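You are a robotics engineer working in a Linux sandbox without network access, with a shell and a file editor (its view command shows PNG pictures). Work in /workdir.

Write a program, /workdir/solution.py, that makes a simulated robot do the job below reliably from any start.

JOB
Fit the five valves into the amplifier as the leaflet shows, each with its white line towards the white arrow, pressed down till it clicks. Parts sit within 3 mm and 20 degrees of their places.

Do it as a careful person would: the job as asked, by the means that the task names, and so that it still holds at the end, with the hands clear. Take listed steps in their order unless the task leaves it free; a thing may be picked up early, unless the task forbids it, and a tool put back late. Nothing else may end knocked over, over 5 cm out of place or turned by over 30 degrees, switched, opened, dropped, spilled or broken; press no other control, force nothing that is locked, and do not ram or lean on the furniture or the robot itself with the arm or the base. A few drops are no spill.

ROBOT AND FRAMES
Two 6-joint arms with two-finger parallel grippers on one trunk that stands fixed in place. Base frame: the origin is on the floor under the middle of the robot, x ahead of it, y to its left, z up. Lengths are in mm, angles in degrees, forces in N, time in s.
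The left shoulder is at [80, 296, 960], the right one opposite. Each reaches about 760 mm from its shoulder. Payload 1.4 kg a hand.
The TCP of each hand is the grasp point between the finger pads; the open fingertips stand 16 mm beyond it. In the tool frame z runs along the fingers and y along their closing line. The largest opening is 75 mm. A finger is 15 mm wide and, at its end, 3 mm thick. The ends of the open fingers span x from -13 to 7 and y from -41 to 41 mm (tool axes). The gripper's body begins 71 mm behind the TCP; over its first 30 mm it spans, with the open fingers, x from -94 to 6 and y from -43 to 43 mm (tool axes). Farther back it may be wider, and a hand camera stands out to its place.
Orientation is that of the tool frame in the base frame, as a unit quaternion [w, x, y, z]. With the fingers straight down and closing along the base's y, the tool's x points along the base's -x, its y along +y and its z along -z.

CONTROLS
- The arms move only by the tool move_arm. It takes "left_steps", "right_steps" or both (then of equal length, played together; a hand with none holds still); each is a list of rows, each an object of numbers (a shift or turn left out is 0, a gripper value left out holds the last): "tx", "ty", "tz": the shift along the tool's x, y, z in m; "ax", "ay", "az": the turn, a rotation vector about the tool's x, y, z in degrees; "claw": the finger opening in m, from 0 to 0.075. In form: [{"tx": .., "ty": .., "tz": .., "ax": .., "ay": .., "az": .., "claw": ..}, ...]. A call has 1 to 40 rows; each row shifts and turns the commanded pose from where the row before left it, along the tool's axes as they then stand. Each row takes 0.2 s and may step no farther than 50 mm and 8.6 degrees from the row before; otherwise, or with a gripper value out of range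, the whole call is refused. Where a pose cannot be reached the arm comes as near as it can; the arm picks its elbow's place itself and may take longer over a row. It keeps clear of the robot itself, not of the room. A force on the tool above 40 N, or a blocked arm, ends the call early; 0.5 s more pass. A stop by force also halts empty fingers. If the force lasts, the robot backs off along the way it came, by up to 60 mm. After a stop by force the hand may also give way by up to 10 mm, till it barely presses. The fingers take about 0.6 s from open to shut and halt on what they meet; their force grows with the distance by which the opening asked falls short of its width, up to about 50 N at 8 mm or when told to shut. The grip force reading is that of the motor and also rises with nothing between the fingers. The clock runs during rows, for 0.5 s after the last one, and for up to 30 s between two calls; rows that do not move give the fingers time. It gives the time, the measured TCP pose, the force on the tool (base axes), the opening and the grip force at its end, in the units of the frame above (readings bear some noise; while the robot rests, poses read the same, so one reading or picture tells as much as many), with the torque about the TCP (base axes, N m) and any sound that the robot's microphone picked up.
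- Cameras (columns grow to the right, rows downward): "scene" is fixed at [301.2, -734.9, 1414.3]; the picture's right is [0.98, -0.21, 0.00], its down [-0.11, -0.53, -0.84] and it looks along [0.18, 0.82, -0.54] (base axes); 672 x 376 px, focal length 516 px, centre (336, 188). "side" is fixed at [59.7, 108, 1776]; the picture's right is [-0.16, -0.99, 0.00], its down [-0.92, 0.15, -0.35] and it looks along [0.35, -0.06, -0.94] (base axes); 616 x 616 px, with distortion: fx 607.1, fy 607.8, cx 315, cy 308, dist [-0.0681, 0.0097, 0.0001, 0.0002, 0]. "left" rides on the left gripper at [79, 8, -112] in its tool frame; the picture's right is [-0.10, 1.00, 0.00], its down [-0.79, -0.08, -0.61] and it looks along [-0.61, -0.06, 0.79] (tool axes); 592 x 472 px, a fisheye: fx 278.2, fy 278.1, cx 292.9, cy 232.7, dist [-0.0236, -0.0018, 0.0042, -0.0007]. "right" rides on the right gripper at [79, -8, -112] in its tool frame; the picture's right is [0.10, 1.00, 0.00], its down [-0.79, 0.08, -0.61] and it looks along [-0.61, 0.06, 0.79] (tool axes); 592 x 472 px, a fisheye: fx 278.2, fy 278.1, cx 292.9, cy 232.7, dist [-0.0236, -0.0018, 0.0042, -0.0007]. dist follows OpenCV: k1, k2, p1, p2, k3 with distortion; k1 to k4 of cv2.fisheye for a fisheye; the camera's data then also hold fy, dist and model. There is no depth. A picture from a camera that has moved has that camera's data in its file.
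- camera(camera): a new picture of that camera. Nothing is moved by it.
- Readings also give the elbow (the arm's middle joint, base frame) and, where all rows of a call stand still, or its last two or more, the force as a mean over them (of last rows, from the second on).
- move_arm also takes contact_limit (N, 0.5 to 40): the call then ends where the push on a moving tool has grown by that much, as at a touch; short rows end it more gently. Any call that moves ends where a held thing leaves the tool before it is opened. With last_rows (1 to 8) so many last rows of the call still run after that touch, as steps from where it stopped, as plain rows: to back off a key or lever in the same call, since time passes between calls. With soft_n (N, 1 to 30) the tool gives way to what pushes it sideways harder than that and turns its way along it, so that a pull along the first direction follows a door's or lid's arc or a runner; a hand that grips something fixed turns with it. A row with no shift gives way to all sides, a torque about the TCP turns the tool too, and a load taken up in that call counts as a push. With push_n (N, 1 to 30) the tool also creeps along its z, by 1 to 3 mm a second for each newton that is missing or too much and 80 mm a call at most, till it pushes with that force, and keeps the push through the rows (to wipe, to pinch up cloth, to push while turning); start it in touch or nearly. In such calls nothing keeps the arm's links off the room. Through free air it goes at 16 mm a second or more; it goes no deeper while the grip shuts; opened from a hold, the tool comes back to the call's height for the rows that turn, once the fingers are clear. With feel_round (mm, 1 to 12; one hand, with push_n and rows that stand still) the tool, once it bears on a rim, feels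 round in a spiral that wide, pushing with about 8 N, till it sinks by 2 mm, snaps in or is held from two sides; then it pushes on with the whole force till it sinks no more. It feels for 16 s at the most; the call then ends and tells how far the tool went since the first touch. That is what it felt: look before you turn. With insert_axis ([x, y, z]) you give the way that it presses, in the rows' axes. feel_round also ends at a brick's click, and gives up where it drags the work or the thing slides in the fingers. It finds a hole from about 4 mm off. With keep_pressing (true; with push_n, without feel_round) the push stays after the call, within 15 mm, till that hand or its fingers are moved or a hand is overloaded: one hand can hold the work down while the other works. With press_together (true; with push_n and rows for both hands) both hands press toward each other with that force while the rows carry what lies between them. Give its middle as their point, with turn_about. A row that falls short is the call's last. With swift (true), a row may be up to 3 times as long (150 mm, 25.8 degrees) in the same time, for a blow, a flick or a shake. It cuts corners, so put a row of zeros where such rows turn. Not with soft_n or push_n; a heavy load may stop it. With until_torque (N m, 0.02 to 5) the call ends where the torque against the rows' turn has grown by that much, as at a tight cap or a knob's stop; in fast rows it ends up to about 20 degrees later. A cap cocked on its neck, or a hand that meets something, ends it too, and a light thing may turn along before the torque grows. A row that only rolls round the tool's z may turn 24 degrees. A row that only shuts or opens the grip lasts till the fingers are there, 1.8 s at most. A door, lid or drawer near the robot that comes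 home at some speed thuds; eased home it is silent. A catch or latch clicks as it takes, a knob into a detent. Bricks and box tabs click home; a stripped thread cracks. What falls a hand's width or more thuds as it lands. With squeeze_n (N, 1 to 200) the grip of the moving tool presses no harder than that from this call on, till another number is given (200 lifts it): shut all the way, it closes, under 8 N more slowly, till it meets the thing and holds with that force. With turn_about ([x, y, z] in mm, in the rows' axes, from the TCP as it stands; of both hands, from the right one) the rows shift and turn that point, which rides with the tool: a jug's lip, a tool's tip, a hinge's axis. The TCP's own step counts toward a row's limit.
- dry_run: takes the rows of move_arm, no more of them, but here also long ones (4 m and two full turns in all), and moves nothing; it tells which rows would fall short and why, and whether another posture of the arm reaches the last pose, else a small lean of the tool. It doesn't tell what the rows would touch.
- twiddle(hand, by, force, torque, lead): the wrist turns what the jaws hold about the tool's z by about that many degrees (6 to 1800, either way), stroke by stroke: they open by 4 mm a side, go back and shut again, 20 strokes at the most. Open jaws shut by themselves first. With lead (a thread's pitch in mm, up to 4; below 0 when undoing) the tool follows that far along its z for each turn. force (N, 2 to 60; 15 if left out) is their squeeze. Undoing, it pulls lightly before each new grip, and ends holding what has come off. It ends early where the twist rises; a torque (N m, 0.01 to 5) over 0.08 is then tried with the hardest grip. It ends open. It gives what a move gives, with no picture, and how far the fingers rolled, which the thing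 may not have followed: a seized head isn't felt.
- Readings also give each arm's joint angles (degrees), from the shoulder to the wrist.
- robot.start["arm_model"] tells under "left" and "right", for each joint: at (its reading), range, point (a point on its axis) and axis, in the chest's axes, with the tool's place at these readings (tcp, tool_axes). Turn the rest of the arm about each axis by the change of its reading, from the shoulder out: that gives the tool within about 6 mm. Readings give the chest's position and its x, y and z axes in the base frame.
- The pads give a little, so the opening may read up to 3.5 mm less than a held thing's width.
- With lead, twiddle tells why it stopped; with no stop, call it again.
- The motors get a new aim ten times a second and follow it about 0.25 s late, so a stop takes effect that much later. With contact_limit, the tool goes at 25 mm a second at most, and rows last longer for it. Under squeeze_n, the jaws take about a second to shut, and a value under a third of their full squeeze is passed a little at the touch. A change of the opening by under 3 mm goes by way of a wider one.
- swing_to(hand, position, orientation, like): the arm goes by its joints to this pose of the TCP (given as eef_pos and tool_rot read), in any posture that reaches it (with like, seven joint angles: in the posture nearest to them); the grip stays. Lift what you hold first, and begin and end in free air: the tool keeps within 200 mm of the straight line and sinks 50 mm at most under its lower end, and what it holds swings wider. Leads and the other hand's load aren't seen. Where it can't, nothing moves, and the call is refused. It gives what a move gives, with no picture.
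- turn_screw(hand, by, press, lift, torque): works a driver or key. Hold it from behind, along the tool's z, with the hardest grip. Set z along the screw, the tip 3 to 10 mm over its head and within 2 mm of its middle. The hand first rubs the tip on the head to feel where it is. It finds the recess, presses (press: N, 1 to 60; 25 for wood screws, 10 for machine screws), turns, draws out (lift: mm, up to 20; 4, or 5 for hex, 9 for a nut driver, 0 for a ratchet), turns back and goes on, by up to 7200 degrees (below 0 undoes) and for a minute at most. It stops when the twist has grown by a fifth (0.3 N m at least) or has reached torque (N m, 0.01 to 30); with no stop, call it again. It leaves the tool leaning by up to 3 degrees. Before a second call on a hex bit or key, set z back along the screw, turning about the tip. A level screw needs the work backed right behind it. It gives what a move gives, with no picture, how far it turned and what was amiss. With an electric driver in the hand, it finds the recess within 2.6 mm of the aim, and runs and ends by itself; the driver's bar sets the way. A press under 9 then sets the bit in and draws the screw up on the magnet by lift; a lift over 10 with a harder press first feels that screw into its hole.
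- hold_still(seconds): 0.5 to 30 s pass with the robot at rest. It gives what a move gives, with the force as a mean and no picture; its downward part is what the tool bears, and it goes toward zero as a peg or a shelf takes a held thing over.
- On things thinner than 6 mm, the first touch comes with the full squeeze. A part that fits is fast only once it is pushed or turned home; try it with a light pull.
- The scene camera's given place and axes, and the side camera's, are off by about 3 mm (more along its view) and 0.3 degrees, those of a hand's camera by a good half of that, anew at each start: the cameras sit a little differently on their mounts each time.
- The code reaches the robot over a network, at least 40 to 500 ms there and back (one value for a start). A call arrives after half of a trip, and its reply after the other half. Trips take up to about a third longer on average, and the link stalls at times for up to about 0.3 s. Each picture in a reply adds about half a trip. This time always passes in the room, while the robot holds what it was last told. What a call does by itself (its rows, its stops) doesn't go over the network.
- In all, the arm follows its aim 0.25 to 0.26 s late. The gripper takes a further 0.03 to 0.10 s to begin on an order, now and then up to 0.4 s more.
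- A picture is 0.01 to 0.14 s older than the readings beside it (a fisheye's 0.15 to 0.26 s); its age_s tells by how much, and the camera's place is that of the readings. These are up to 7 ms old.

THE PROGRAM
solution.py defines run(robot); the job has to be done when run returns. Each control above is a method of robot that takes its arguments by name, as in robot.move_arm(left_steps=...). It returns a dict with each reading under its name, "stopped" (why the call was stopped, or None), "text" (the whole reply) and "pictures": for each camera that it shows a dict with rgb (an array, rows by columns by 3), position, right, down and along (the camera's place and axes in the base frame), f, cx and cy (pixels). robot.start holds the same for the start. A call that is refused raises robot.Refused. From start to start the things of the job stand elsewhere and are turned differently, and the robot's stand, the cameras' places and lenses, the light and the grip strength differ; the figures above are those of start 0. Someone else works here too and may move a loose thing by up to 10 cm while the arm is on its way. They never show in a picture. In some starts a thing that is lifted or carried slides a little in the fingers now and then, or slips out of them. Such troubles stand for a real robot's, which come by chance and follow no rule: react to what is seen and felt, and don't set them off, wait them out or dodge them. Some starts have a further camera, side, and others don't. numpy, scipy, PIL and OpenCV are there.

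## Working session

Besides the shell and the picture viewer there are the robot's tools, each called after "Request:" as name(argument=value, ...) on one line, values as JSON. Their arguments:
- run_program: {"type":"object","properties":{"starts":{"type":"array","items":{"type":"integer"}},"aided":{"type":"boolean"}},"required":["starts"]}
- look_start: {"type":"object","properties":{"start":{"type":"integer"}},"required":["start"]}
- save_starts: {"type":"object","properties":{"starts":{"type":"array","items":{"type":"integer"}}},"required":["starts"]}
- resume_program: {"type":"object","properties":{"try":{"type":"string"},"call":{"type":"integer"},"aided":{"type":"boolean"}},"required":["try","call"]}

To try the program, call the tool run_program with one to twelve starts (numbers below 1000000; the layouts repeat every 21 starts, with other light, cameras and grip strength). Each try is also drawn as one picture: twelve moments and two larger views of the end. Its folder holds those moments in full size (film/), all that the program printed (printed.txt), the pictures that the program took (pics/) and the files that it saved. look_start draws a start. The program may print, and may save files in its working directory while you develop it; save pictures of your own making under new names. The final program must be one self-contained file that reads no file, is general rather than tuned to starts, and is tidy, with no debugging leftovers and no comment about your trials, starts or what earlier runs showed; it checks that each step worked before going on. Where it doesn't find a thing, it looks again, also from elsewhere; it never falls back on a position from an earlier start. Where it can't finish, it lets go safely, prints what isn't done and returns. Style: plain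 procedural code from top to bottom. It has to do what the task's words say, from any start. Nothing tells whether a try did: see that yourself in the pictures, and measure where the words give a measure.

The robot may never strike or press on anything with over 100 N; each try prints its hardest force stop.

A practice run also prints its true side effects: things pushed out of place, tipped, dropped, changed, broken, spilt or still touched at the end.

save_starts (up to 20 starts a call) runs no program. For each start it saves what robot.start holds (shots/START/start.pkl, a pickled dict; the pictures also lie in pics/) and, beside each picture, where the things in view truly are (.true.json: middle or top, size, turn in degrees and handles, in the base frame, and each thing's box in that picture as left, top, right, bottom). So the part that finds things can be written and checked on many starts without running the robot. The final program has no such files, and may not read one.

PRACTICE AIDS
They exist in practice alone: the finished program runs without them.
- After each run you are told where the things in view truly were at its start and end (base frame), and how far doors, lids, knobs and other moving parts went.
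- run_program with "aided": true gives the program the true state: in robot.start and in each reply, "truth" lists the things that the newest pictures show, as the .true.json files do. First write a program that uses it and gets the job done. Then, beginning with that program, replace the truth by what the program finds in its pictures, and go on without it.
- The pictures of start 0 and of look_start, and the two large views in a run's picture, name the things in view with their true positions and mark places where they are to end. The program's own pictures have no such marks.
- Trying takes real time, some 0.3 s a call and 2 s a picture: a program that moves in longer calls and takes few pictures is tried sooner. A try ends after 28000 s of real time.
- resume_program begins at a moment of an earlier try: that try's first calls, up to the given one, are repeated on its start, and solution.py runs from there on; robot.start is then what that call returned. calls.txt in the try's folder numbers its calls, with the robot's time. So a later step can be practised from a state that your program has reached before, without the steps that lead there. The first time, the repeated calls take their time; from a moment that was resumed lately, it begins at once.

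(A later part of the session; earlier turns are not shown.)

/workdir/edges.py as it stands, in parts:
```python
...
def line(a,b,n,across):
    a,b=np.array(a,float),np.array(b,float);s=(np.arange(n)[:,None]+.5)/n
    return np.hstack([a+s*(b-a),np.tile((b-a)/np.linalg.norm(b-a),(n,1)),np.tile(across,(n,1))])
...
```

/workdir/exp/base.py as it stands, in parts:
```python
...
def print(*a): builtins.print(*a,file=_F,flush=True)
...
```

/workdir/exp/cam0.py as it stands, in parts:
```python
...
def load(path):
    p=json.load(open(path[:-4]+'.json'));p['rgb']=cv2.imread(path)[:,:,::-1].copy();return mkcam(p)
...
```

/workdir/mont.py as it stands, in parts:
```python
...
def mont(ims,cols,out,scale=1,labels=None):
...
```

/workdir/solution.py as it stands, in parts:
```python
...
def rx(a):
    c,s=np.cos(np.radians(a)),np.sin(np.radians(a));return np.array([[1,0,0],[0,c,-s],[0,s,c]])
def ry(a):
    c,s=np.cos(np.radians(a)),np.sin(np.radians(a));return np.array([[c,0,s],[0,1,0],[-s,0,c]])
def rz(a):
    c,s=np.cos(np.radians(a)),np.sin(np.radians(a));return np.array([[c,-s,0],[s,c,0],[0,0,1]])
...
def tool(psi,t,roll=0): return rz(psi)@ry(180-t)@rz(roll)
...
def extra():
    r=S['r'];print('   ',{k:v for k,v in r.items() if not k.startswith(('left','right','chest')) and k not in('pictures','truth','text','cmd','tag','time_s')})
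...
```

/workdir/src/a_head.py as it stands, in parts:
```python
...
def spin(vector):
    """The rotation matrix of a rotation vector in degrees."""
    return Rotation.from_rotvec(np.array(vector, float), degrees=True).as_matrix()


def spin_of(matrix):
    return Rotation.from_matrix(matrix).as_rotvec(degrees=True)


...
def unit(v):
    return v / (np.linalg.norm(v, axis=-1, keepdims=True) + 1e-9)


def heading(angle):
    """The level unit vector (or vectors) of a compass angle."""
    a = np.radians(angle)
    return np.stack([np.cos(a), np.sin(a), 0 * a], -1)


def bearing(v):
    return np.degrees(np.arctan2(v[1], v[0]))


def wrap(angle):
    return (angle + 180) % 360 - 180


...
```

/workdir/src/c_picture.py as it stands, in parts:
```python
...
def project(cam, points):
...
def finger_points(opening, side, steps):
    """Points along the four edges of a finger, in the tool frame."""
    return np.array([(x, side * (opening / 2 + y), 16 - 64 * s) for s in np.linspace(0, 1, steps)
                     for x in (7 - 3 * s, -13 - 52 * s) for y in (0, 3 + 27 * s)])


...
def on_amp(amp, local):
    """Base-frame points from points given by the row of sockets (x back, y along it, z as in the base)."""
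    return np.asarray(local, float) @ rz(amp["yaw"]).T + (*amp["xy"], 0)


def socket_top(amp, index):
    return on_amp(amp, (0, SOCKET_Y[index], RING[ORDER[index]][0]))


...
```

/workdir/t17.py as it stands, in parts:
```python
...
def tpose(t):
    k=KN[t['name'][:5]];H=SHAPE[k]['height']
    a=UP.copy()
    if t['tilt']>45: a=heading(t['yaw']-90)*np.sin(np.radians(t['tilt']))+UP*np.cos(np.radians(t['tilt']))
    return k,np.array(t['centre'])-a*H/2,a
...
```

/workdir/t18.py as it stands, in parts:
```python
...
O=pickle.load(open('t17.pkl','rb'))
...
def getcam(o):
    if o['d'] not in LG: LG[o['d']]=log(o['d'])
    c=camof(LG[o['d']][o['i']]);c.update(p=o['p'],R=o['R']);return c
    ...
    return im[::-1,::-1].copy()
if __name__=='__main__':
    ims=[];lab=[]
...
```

View /workdir/m.png

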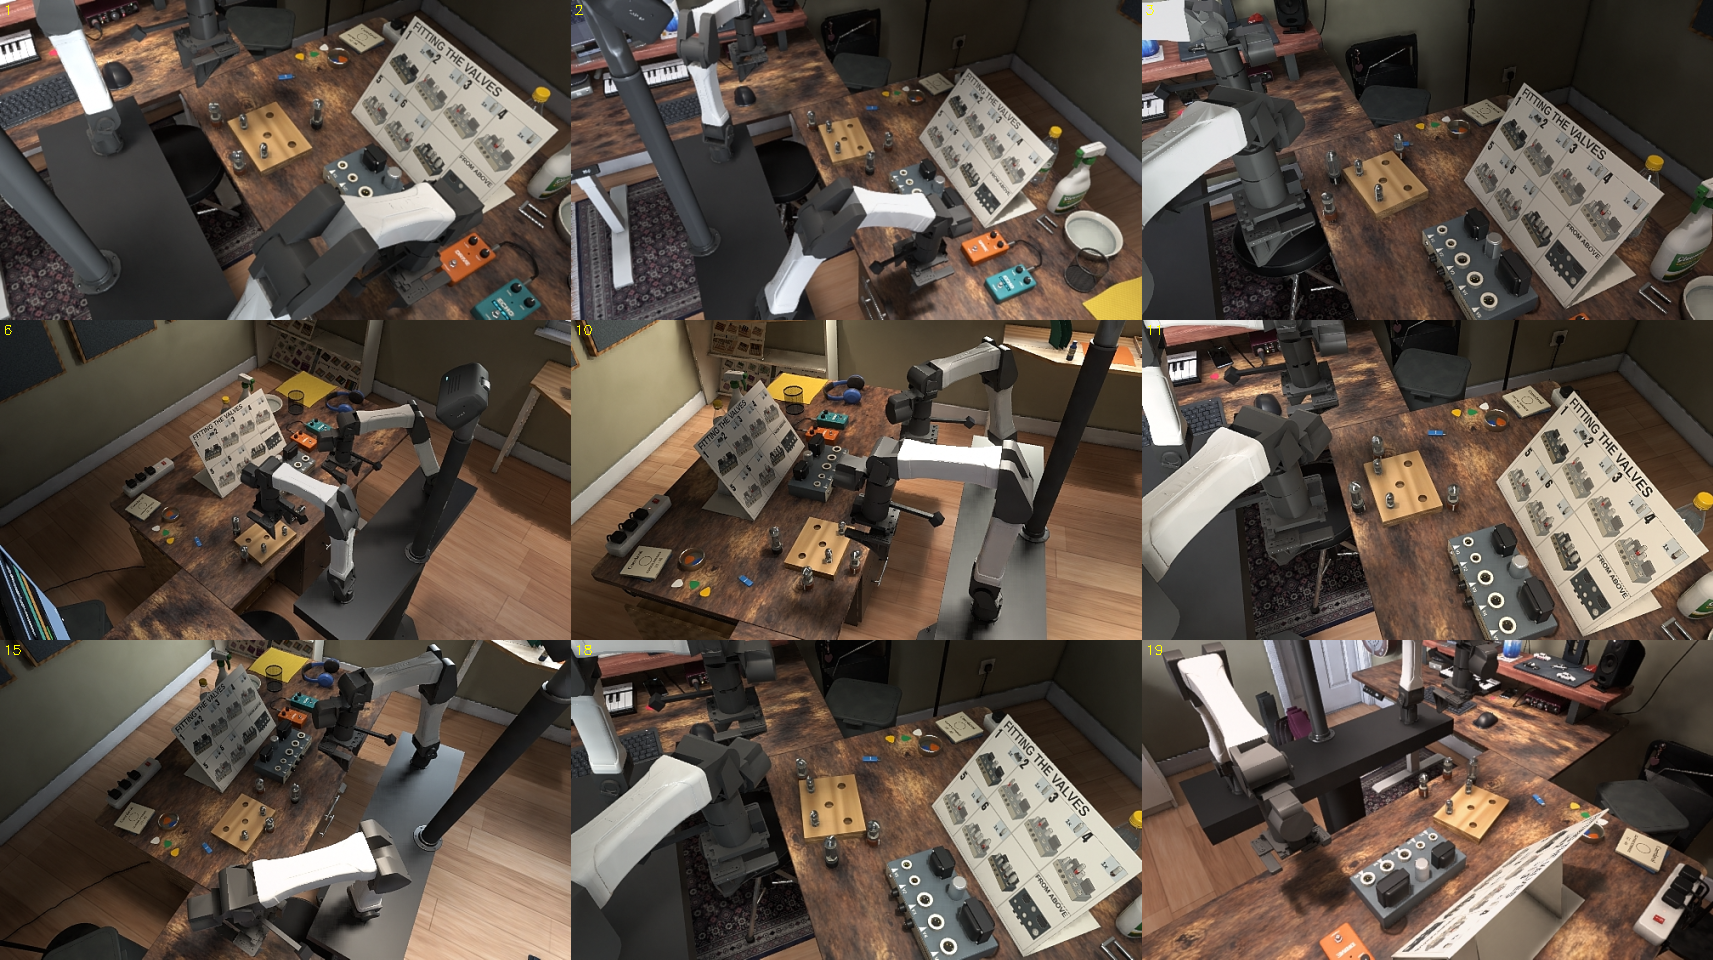

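```bash
cd /workdir && python3 - <<'E'
import json
d=json.load(open('shots/0/pics/000_scene.true.json'))
for t in (d if isinstance(d,list) else d['things']): print({k:v for k,v in t.items() if k!='box'})
E
cat > t20.py <<'E'
from t18 import *
def ruler(c,f,a,s=6,zr=(-6,62),w=22):
    # rectified side view: vertical plane through the axis, facing the camera
    t=unit((c['p']-f)-((c['p']-f)@a)*a);x=np.cross(a,t)
    Z,X=np.meshgrid(np.arange(zr[1],zr[0],-1/s),np.arange(-w,w,1/s),indexing='ij')
    im=cv2.remap(c['rgb'][...,::-1].copy(),project(c,f+Z[...,None]*a+X[...,None]*x).astype(np.float32),None,cv2.INTER_CUBIC)
    im=(255*(im/255.)**.65).astype(np.uint8)
    for z in range(0,zr[1],5):
        y=int((zr[1]-z)*s);cv2.line(im,(0,y),(12 if z%10==0 else 6,y),(0,255,255));
        if z%10==0: cv2.putText(im,str(z),(14,y+4),0,.35,(0,255,255))
    for r in range(-20,21,5): cv2.line(im,(int((r+w)*s),0),(int((r+w)*s),12 if r%10==0 else 6),(0,255,255))
    return im
if __name__=='__main__':
  ims=[]
  for j in [1,3,5,6,17,26]:
    o=O[j];c=getcam(o);k,f,a=tpose(o['t']);im=ruler(c,f,a,7,w=18);ims.append(im);print(j,c['p']-f)
  mont(ims,6,'m.png')
E
python3 t20.py
```

```text
{'name': 'small preamp valve', 'centre': [401.0, 137.0, 809.0], 'size': [21.0, 21.0, 56.0], 'yaw': -61.0, 'tilt': 0, 'foot_top_z': [781.0, 837.0]}
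{'name': 'small preamp valve', 'centre': [394.0, 247.0, 809.0], 'size': [21.0, 21.0, 56.0], 'yaw': -116.0, 'tilt': 0, 'foot_top_z': [781.0, 837.0]}
{'name': 'brown based power valve', 'centre': [315.0, 124.0, 803.0], 'size': [32.0, 32.0, 87.0], 'yaw': 92.0, 'tilt': 0, 'foot_top_z': [760.0, 847.0]}
{'name': 'brown based power valve', 'centre': [598.0, 198.0, 776.0], 'size': [32.0, 32.0, 87.0], 'yaw': 101.0, 'tilt': 92, 'foot_top_z': [758.0, 794.0]}
{'name': 'tall rectifier valve', 'centre': [344.0, 37.0, 814.0], 'size': [43.0, 43.0, 108.0], 'yaw': 103.0, 'tilt': 0, 'foot_top_z': [760.0, 868.0]}
{'name': 'valve rack', 'centre': [443.0, 198.0, 774.0], 'size': [190.0, 150.0, 28.0], 'yaw': -86.0, 'tilt': 0, 'foot_top_z': [760.0, 788.0]}
{'name': 'valve amplifier', 'centre': [550.0, -150.0, 815.0], 'size': [250.0, 149.0, 110.0], 'yaw': -90.0, 'tilt': 0, 'foot_top_z': [760.0, 870.0]}
{'name': 'memory stick', 'centre': [595.0, 335.0, 764.0], 'size': [17.0, 8.0, 53.0], 'yaw': 70.0, 'tilt': 90, 'foot_top_z': [760.0, 767.0]}
1 [-99.6  74.7 101.5]
3 [-100.4   75.4   99.4]
5 [-103.7   76.9   97.7]
6 [-120.    87.5  156.5]
17 [-98.9  74.6 101.7]
26 [-116.9   66.9   85.2]
```

View /workdir/m.png

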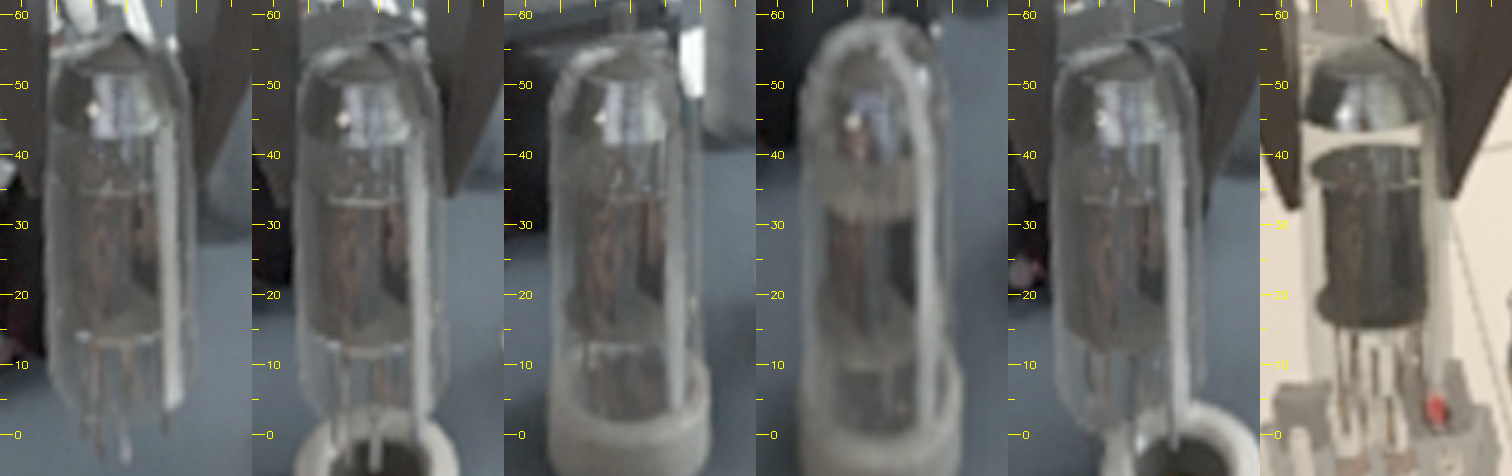

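```bash
cd /workdir
cat > src/b_arms.py <<'E'


def align(a, b):
    """The smallest rotation that takes direction a to direction b."""
    normal = np.cross(a, b)
    return spin(unit(normal) * np.degrees(np.arctan2(np.linalg.norm(normal), a @ b)))


# ---------------------------------------------------------------- the arms

SIDE = {"left": 1, "right": -1}
LOWEST, HIGHEST = np.array([-148, -88, 24, -88, 2, -118]), np.array([173, 118, 175, 88, 178, 118])
PLAY = np.array([0.3, 1.05, 0.9, 0.9, 0.8, 0.7])  # degrees by which each joint trails its command
STIFFNESS = np.array([80, 80, 80, 10, 10, 10])  # N m per radian
JOB = {}  # the robot, its newest readings, the arms, and all that has been found on the table


def forward(hand, q):
    """The tool's pose at six joint angles."""
    s = SIDE[hand]
    R = rz(-s * q[0])
    p = (60, 300 * s, 960) + R @ (20, 0, 0)
    for bend, link in ((q[1], (0, 0, 264)), (q[2] - 90, (245, 0, 60)), (q[3], (74, 0, 0))):
        R = R @ ry(bend)
        p = p + R @ link
    R = R @ rz(s * (q[4] - 90)) @ rx(-s * q[5])
    return p + R @ (166.3, 0, -44), R @ ry(90)


def inverse(hand, p, R):
    """The joint angles for a pose of the tool; out of reach, those of the stretched arm."""
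    s, upper, fore = SIDE[hand], 264, np.hypot(245, 60)
    wrist = p - R @ (44, 0, 166.3) - (60, 300 * s, 960)
    M = rz(-bearing(wrist)) @ R @ ry(-90)
    pitch, yaw = bearing((M[0, 0], -M[2, 0])), np.degrees(np.arcsin(np.clip(M[1, 0], -1, 1)))
    roll = bearing((rz(-yaw) @ ry(-pitch) @ M)[1:, 1])
    out = np.hypot(*wrist[:2]) - 20 - 74 * np.cos(np.radians(pitch))
    up = wrist[2] + 74 * np.sin(np.radians(pitch))
    d = np.clip(np.hypot(out, up), 40, upper + fore - 0.01)
    shoulder = bearing((up, out)) - np.degrees(np.arccos((upper ** 2 + d * d - fore ** 2) / (2 * upper * d)))
    elbow = 180 + bearing((245, 60)) - np.degrees(np.arccos((upper ** 2 + fore ** 2 - d * d) / (2 * upper * fore)))
    return np.array([-s * bearing(wrist), shoulder, elbow, pitch - shoulder - elbow + 90, 90 + s * yaw, -s * roll])


def margin(q):
    return min((q - LOWEST).min(), (HIGHEST - q).min())


def reading(arm, name):
    return JOB["readings"][arm["hand"] + "_" + name]


def read_pose(arm):
    w, x, y, z = reading(arm, "tool_rot")
    return np.array(reading(arm, "eef_pos"), float), Rotation.from_quat([x, y, z, w]).as_matrix()


def read_joints(arm):
    return inverse(arm["hand"], *read_pose(arm))


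def true_pose(arm, q=None):
    """Where the tool really is: the readings, corrected by the arm's calibration and its latest sighting."""
    p, R = forward(arm["hand"], (read_joints(arm) if q is None else q) + arm["offsets"][:6])
    return p + arm["offsets"][6:] + arm["shift"], arm["twist"] @ R


def joints_for(arm, p, R):
    return inverse(arm["hand"], p - arm["offsets"][6:] - arm["shift"], arm["twist"].T @ R) - arm["offsets"][:6]


def within_reach(arm, p, R):
    """Joint angles for a pose, which is drawn towards the shoulder if the arm would be too stretched."""
    inwards = unit(((60, 300 * SIDE[arm["hand"]], 0) - p) * (1, 1, 0))
    for drawn in range(0, 100, 2):
        q = joints_for(arm, p + drawn * inwards, R)
        if q[2] > LOWEST[2] + 8:
            break
    return np.clip(q, LOWEST + 5, HIGHEST - 5)


def calibrate():
    """Fit the amplifier's place and each arm's joint offsets and base shift to all sightings so far."""
    amp, arms = JOB["amp"], JOB["arms"]

    def misfit(x):
        amp.update(xy=x[:2], yaw=x[2])
        parts = []
        for arm, offsets in zip(arms, x[3:].reshape(2, 9)):
            arm.update(offsets=offsets, shift=np.zeros(3), twist=np.eye(3))
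            parts.append(offsets / (1, 1.5, 2, 2.5, 2.5, 2.5, 4, 4, 4))
            for q, place, attitude in arm["sightings"]:
                p, R = true_pose(arm, q)
                parts += [(p - on_amp(amp, place)) / 3, spin_of(R @ (rz(x[2]) @ attitude).T)]
        return np.concatenate(parts)

    guess = np.r_[amp["xy"], amp["yaw"], arms[0]["offsets"], arms[1]["offsets"]]
    misfit(least_squares(misfit, guess, loss="soft_l1", f_scale=2, x_scale="jac", max_nfev=8).x)


def play_rows(arm, rows, **options):
    """Run rows of one arm; False if the robot stopped them."""
    for i in range(0, len(rows), 40):
        JOB["readings"] = JOB["robot"].move_arm(**{arm["hand"] + "_steps": rows[i:i + 40]}, **options)
        JOB["clicked"] |= "snap" in str(JOB["readings"].get("heard"))
        if JOB["readings"]["stopped"]:
            arm.update(aim=read_pose(arm), adrift=True)
            return False
    return True


def command(arm, path, rest=3):
    """Aim at joint angles one after the other, and rest at the last."""
    rows = []
    for q in path:
        (p0, R0), (p, R) = arm["aim"], forward(arm["hand"], q)
        turn = spin_of(R0.T @ R)
        n = 1 + int(max(np.linalg.norm(p - p0) / 45, np.linalg.norm(turn) / 8))
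        for i in range(n):
            shift = (p - p0) @ R0 @ spin(turn * i / n) / n / 1000
            rows.append(dict(zip(("tx", "ty", "tz", "ax", "ay", "az"), map(float, [*shift, *turn / n]))))
        arm["aim"] = (p, R)
    return play_rows(arm, rows + [{}] * rest)


def follow(arm, path, rest=3):
    """Go through joint angles, leading each joint by its play so that it really gets there."""
    way = np.clip(np.diff([read_joints(arm), *path], axis=0) / 0.08, -1, 1)
    aims = path + arm["trim"] + PLAY * way
    if not command(arm, aims, rest):
        return False
    if rest:
        arm["trim"] = np.clip(arm["trim"] + (path[-1] - read_joints(arm)) * np.abs(way[-1]), -0.7, 0.7)
    return True


def straight(arm, start, end, pace):
    """Joint angles along the straight line between two poses."""
    (p0, R0), (p, R) = start, end
    turn = spin_of(R @ R0.T)
    n = 1 + int(max(np.linalg.norm(p - p0) / pace, np.linalg.norm(turn) * 4 / pace))
    return [within_reach(arm, p0 + s * (p - p0), spin(s * turn) @ R0) for s in np.arange(1, n + 1) / n]


def glide(arm, p, R, pace=8, tries=1):
    """Go straight to a pose nearby; further tries take out what the readings show to be left."""
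    for _ in range(tries):
        if not follow(arm, np.array(straight(arm, true_pose(arm), (p, R), pace))):
            return False
        if np.linalg.norm(true_pose(arm)[0] - p) < 0.6:
            break
    return True


def rise(arm, height, pace=8):
    p, R = true_pose(arm)
    return glide(arm, p + height * UP, R, pace)


def travel(arm, p, R):
    """Go up, across and down to a pose, no higher than what stands in between asks for."""
    start, things = true_pose(arm), obstacles()
    for level in np.arange(max(start[0][2], p[2]), 1100, 15).tolist() + [1100]:
        top, over = (np.r_[start[0][:2], level], start[1]), (np.r_[p[:2], level], R)
        a, b = within_reach(arm, *top), within_reach(arm, *over)
        across = np.linspace(a, b, 2 + int(np.max(np.abs(b - a) / (3.5, 3.5, 3.5, 6, 6, 6))))
        points = np.vstack([hand_points(arm, reading(arm, "gripper_width")), load_points(arm)])
        if all(clearance(points, *true_pose(arm, q), things) > 20 for q in across):
            break
    if not follow(arm, np.array(straight(arm, start, top, 20)), rest=0):
        return False
    if arm["adrift"]:
        # After a stop the robot's aim is known only roughly; a swing sets it anew.
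        x, y, z, w = Rotation.from_matrix(arm["aim"][1]).as_quat().tolist()
        try:
            JOB["readings"] = JOB["robot"].swing_to(hand=arm["hand"], position=arm["aim"][0].tolist(), orientation=[w, x, y, z])
            arm["adrift"] = False
        except JOB["robot"].Refused:
            pass
    if np.abs(b - a).max() > 15:
        arm.update(shift=np.zeros(3), twist=np.eye(3))
    return follow(arm, np.array([*np.linspace(a, within_reach(arm, *over), len(across))[1:], *straight(arm, over, (p, R), 15)]))


def park(arm):
    side = SIDE[arm["hand"]]
    p = np.array([330.0, 440 * side, 1030])
    return np.linalg.norm(true_pose(arm)[0] - p) < 50 or travel(arm, p, tool(25 * side, 25))


def set_opening(arm, width):
    return play_rows(arm, [{"claw": float(np.clip(width, 0, 75)) / 1000}] * (6 if width == 0 else 4), squeeze_n=40)


def leaning(arm, q, force):
    """The aim at which the soft joints, held at q, press with this force (N)."""
    p = forward(arm["hand"], q)[0]
    levers = np.array([forward(arm["hand"], q + np.degrees(1e-4) * e)[0] - p for e in np.eye(6)]) / 0.1
    return q + np.degrees(levers @ force / STIFFNESS)
E
cat > src/e_plan.py <<'E'


# ---------------------------------------------------------------- planning

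AZIMUTHS, TILTS = np.arange(-180, 180, 10), (20, 28, 35, 42, 48, 54, 60)
SPOTS = [(x, y) for x in (-120, -175) for y in (-70, 10, 90)]  # free table in front of the sockets
HANDLING = 8  # the cost of setting a valve down and picking it up again


def standing(valve):
    return valve["axis"][2] > 0.7


def middle(valve):
    return valve["foot"] + valve["axis"] * SHAPE[valve["kind"]]["height"] / 2


def obstacles(without=None):
    """Rounded blocks standing on the table, as rows of (x, y, yaw, half length, half width, rounding, top)."""
    rows = [(0, 0, 0, 135, 380, 0, 900)]
    if JOB["amp"]:
        for x, half_x, half_y, top in ((22, 76, 126, 825), (70, 28, 126, 872), (330, 180, 230, 1080)):
            rows.append((*on_amp(JOB["amp"], (x, 0, 0))[:2], JOB["amp"]["yaw"], half_x, half_y, 0, top))
    if JOB["rack"]:
        rows.append((*JOB["rack"]["xy"], JOB["rack"]["yaw"], 75, 95, 0, RACK_TOP))
    for valve in JOB["valves"]:
        if valve is not without and all(valve is not arm["load"] for arm in JOB["arms"]):
            height, radius = SHAPE[valve["kind"]]["height"], SHAPE[valve["kind"]]["radius"]
            half, top = (0, valve["foot"][2] + height - 3) if standing(valve) else (height / 2 - 8, TABLE + 2 * radius)
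            rows.append((*middle(valve)[:2], bearing(valve["axis"]), half, 0, radius, top))
    return np.array(rows, float)


def hand_points(arm, opening):
    """The hand as rows of (x, y, z, radius) in the tool frame."""
    fingers = np.vstack([finger_points(opening, side, 6) for side in (1, -1)])
    body = [(x, y, z, 5) for x in (-90, -65, -40, -20, 2) for z, half in ((-75, 60), (-105, 72))
            for y in np.linspace(-half, half, 7)]
    camera = [(x, 8 * SIDE[arm["hand"]], -118, 20 if x == 79 else 12) for x in (25, 50, 79)]
    return np.vstack([np.c_[fingers, np.zeros(len(fingers))], body, camera, (-44, 0, -166, 45)])


def load_points(arm):
    if arm["load"] is None:
        return np.zeros((0, 4))
    shape, (foot, axis, _) = SHAPE[arm["load"]["kind"]], arm["grasp"]
    return np.array([(*(foot + z * axis), shape["radius"]) for z in np.linspace(10, shape["height"] - 10, 5)])


def clearance(points, p, R, things):
    """The least gap between balls that ride with a pose and the table or the things on it."""
    x, y, z = (points[:, :3] @ R.T + p).T[..., None]
    x, y, (c, s, _) = x - things[:, 0], y - things[:, 1], heading(things[:, 2]).T
    beside = np.hypot(np.maximum(np.abs(c * x + s * y) - things[:, 3], 0),
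                      np.maximum(np.abs(c * y - s * x) - things[:, 4], 0)) - things[:, 5]
    gap = np.hypot(np.maximum(beside, 0), np.maximum(z - things[:, 6], 0)).min(1)
    return (np.minimum(gap, z[:, 0] - TABLE + 12) - points[:, 3]).min()


def pose_cost(arm, p, R, opening, things, least=7):
    """How awkward a pose is for joints and surroundings; infinite where it cannot be taken."""
    room = margin(joints_for(arm, p, R))
    if room >= 10:
        room = min(room, margin(joints_for(arm, p + 30 * UP, R)) + 3)
    gap = clearance(hand_points(arm, opening), p, R, things) if room >= 10 else -1
    return np.inf if gap < least else (max(0, 24 - room) / 8) ** 2 + (max(0, least + 15 - gap) / 8) ** 2


def open_width(kind):
    return min(75, SHAPE[kind]["width"] + 36)


def upright_costs(kind, foot, things, socket=False):
    """The cost of holding an upright valve at a place, by arm, tilt and azimuth."""
    p, costs = foot + SHAPE[kind]["grip"] * UP, np.zeros((2, len(TILTS), len(AZIMUTHS)))
    for a, t, z in np.ndindex(costs.shape):
        arm, R = JOB["arms"][a], tool(AZIMUTHS[z], TILTS[t])
        if socket:
            # The camera must face the white line, and the soft wrist needs room to lean into the push.
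            aside = abs(wrap(AZIMUTHS[z] - JOB["amp"]["yaw"]))
            cost = pose_cost(arm, p, R, SHAPE[kind]["width"] + 6, things, least=0.5) if aside <= 55 else np.inf
            if cost < np.inf and margin(leaning(arm, joints_for(arm, p, R), -18 * UP)) < 5:
                cost = np.inf
            costs[a, t, z] = cost + (max(0, aside - 30) / 12) ** 2 + (max(0, TILTS[t] - 42) / 7) ** 2
        else:
            costs[a, t, z] = pose_cost(arm, p, R, open_width(kind), things) + ((TILTS[t] - 42) / 20) ** 2
    return costs


def free_spots(things, radius):
    spots = [on_amp(JOB["amp"], (x, y, TABLE)) for x, y in SPOTS]
    return [foot for foot in spots if clearance(np.array([(0, 0, 25, 0)]), foot, np.eye(3), things) > radius]


def turned(costs):
    """Costs by azimuth, shifted for every turn: [..., turn, azimuth] is the cost at azimuth plus turn."""
    return np.stack([np.roll(costs, -turn, -1) for turn in range(len(AZIMUTHS))], -2)


def routes(valve, index):
    """The places where an upright valve can go next, as (foot, is the socket, costs of the rest of the way).
    The costs are by arm, tilt, the turn that the valve still lacks there and the hand's azimuth."""
    things, kind, n = obstacles(valve), valve["kind"], len(AZIMUTHS)
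    seat = socket_top(JOB["amp"], index)
    arrive = upright_costs(kind, np.r_[seat[:2], CHASSIS], things, socket=True)
    places = [(seat, True, arrive[:, :, None] + np.where(np.arange(n) == 0, 0, np.inf)[:, None])]
    spots = [(foot, upright_costs(kind, foot, things)) for foot in free_spots(things, 32)]
    for _ in range(3):
        onward = onward_costs(places)
        places = places[:1] + [(foot, False, HANDLING + costs[:, :, None] + blunt((costs[:, :, None] + onward).min((0, 1, 3)))[:, None])
                               for foot, costs in spots]
    return places


def blunt(costs):
    """Costs by turn, allowing for the turn being a step off either way."""
    near = np.minimum(np.maximum(np.roll(costs, 1), np.roll(costs, -1)), costs + 10)
    return np.maximum(costs, (costs + near) / 2)


def onward_costs(places):
    """The cost of the best way on from holding a valve, by arm, tilt, lacking turn and azimuth."""
    best = np.min([costs for _, _, costs in places], 0)
    return np.min([np.roll(best, (turn, -turn), (2, 3)) for turn in range(len(AZIMUTHS))], 0)


def lacking_turn(valve):
    """The steps of azimuth by which a valve has to be turned for its line to face the arrow."""
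    return round((JOB["amp"]["yaw"] + 180 - bearing(valve["line"])) / 10) % len(AZIMUTHS)


def plan_upright(valve, places):
    """The arm, the tool's attitude and the cost for picking up a standing valve."""
    costs = upright_costs(valve["kind"], valve["foot"], obstacles(valve))
    costs = costs + np.minimum(onward_costs(places)[:, :, lacking_turn(valve)], 200)
    a, t, z = np.unravel_index(costs.argmin(), costs.shape)
    return JOB["arms"][a], tool(AZIMUTHS[z], TILTS[t]), costs.min()


def plan_carry(arm, valve, places):
    """Where the held valve goes next: its foot, whether that is the socket, and its line's direction."""
    foot, axis, _ = arm["grasp"]
    R = true_pose(arm)[1]
    R = align(R @ axis, UP) @ R
    t = np.argmin(np.abs(np.degrees(np.arccos(-R[2, 2])) - TILTS))
    z, a, n = round((bearing(R[:, 1]) + 90) / 10), int(arm is JOB["arms"][1]), len(AZIMUTHS)
    options = [(costs[a, t, (lacking_turn(valve) - turn) % n, (z + turn) % n], turn, i)
               for i, (_, _, costs) in enumerate(places) for turn in range(n)]
    cost, turn, i = min(options)
    if cost == np.inf:
        return None
    return places[i][0], places[i][1], heading(JOB["amp"]["yaw"] + 180 if places[i][1] else bearing(valve["line"]) + 10 * turn)
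E
```

```text
(no output)
```

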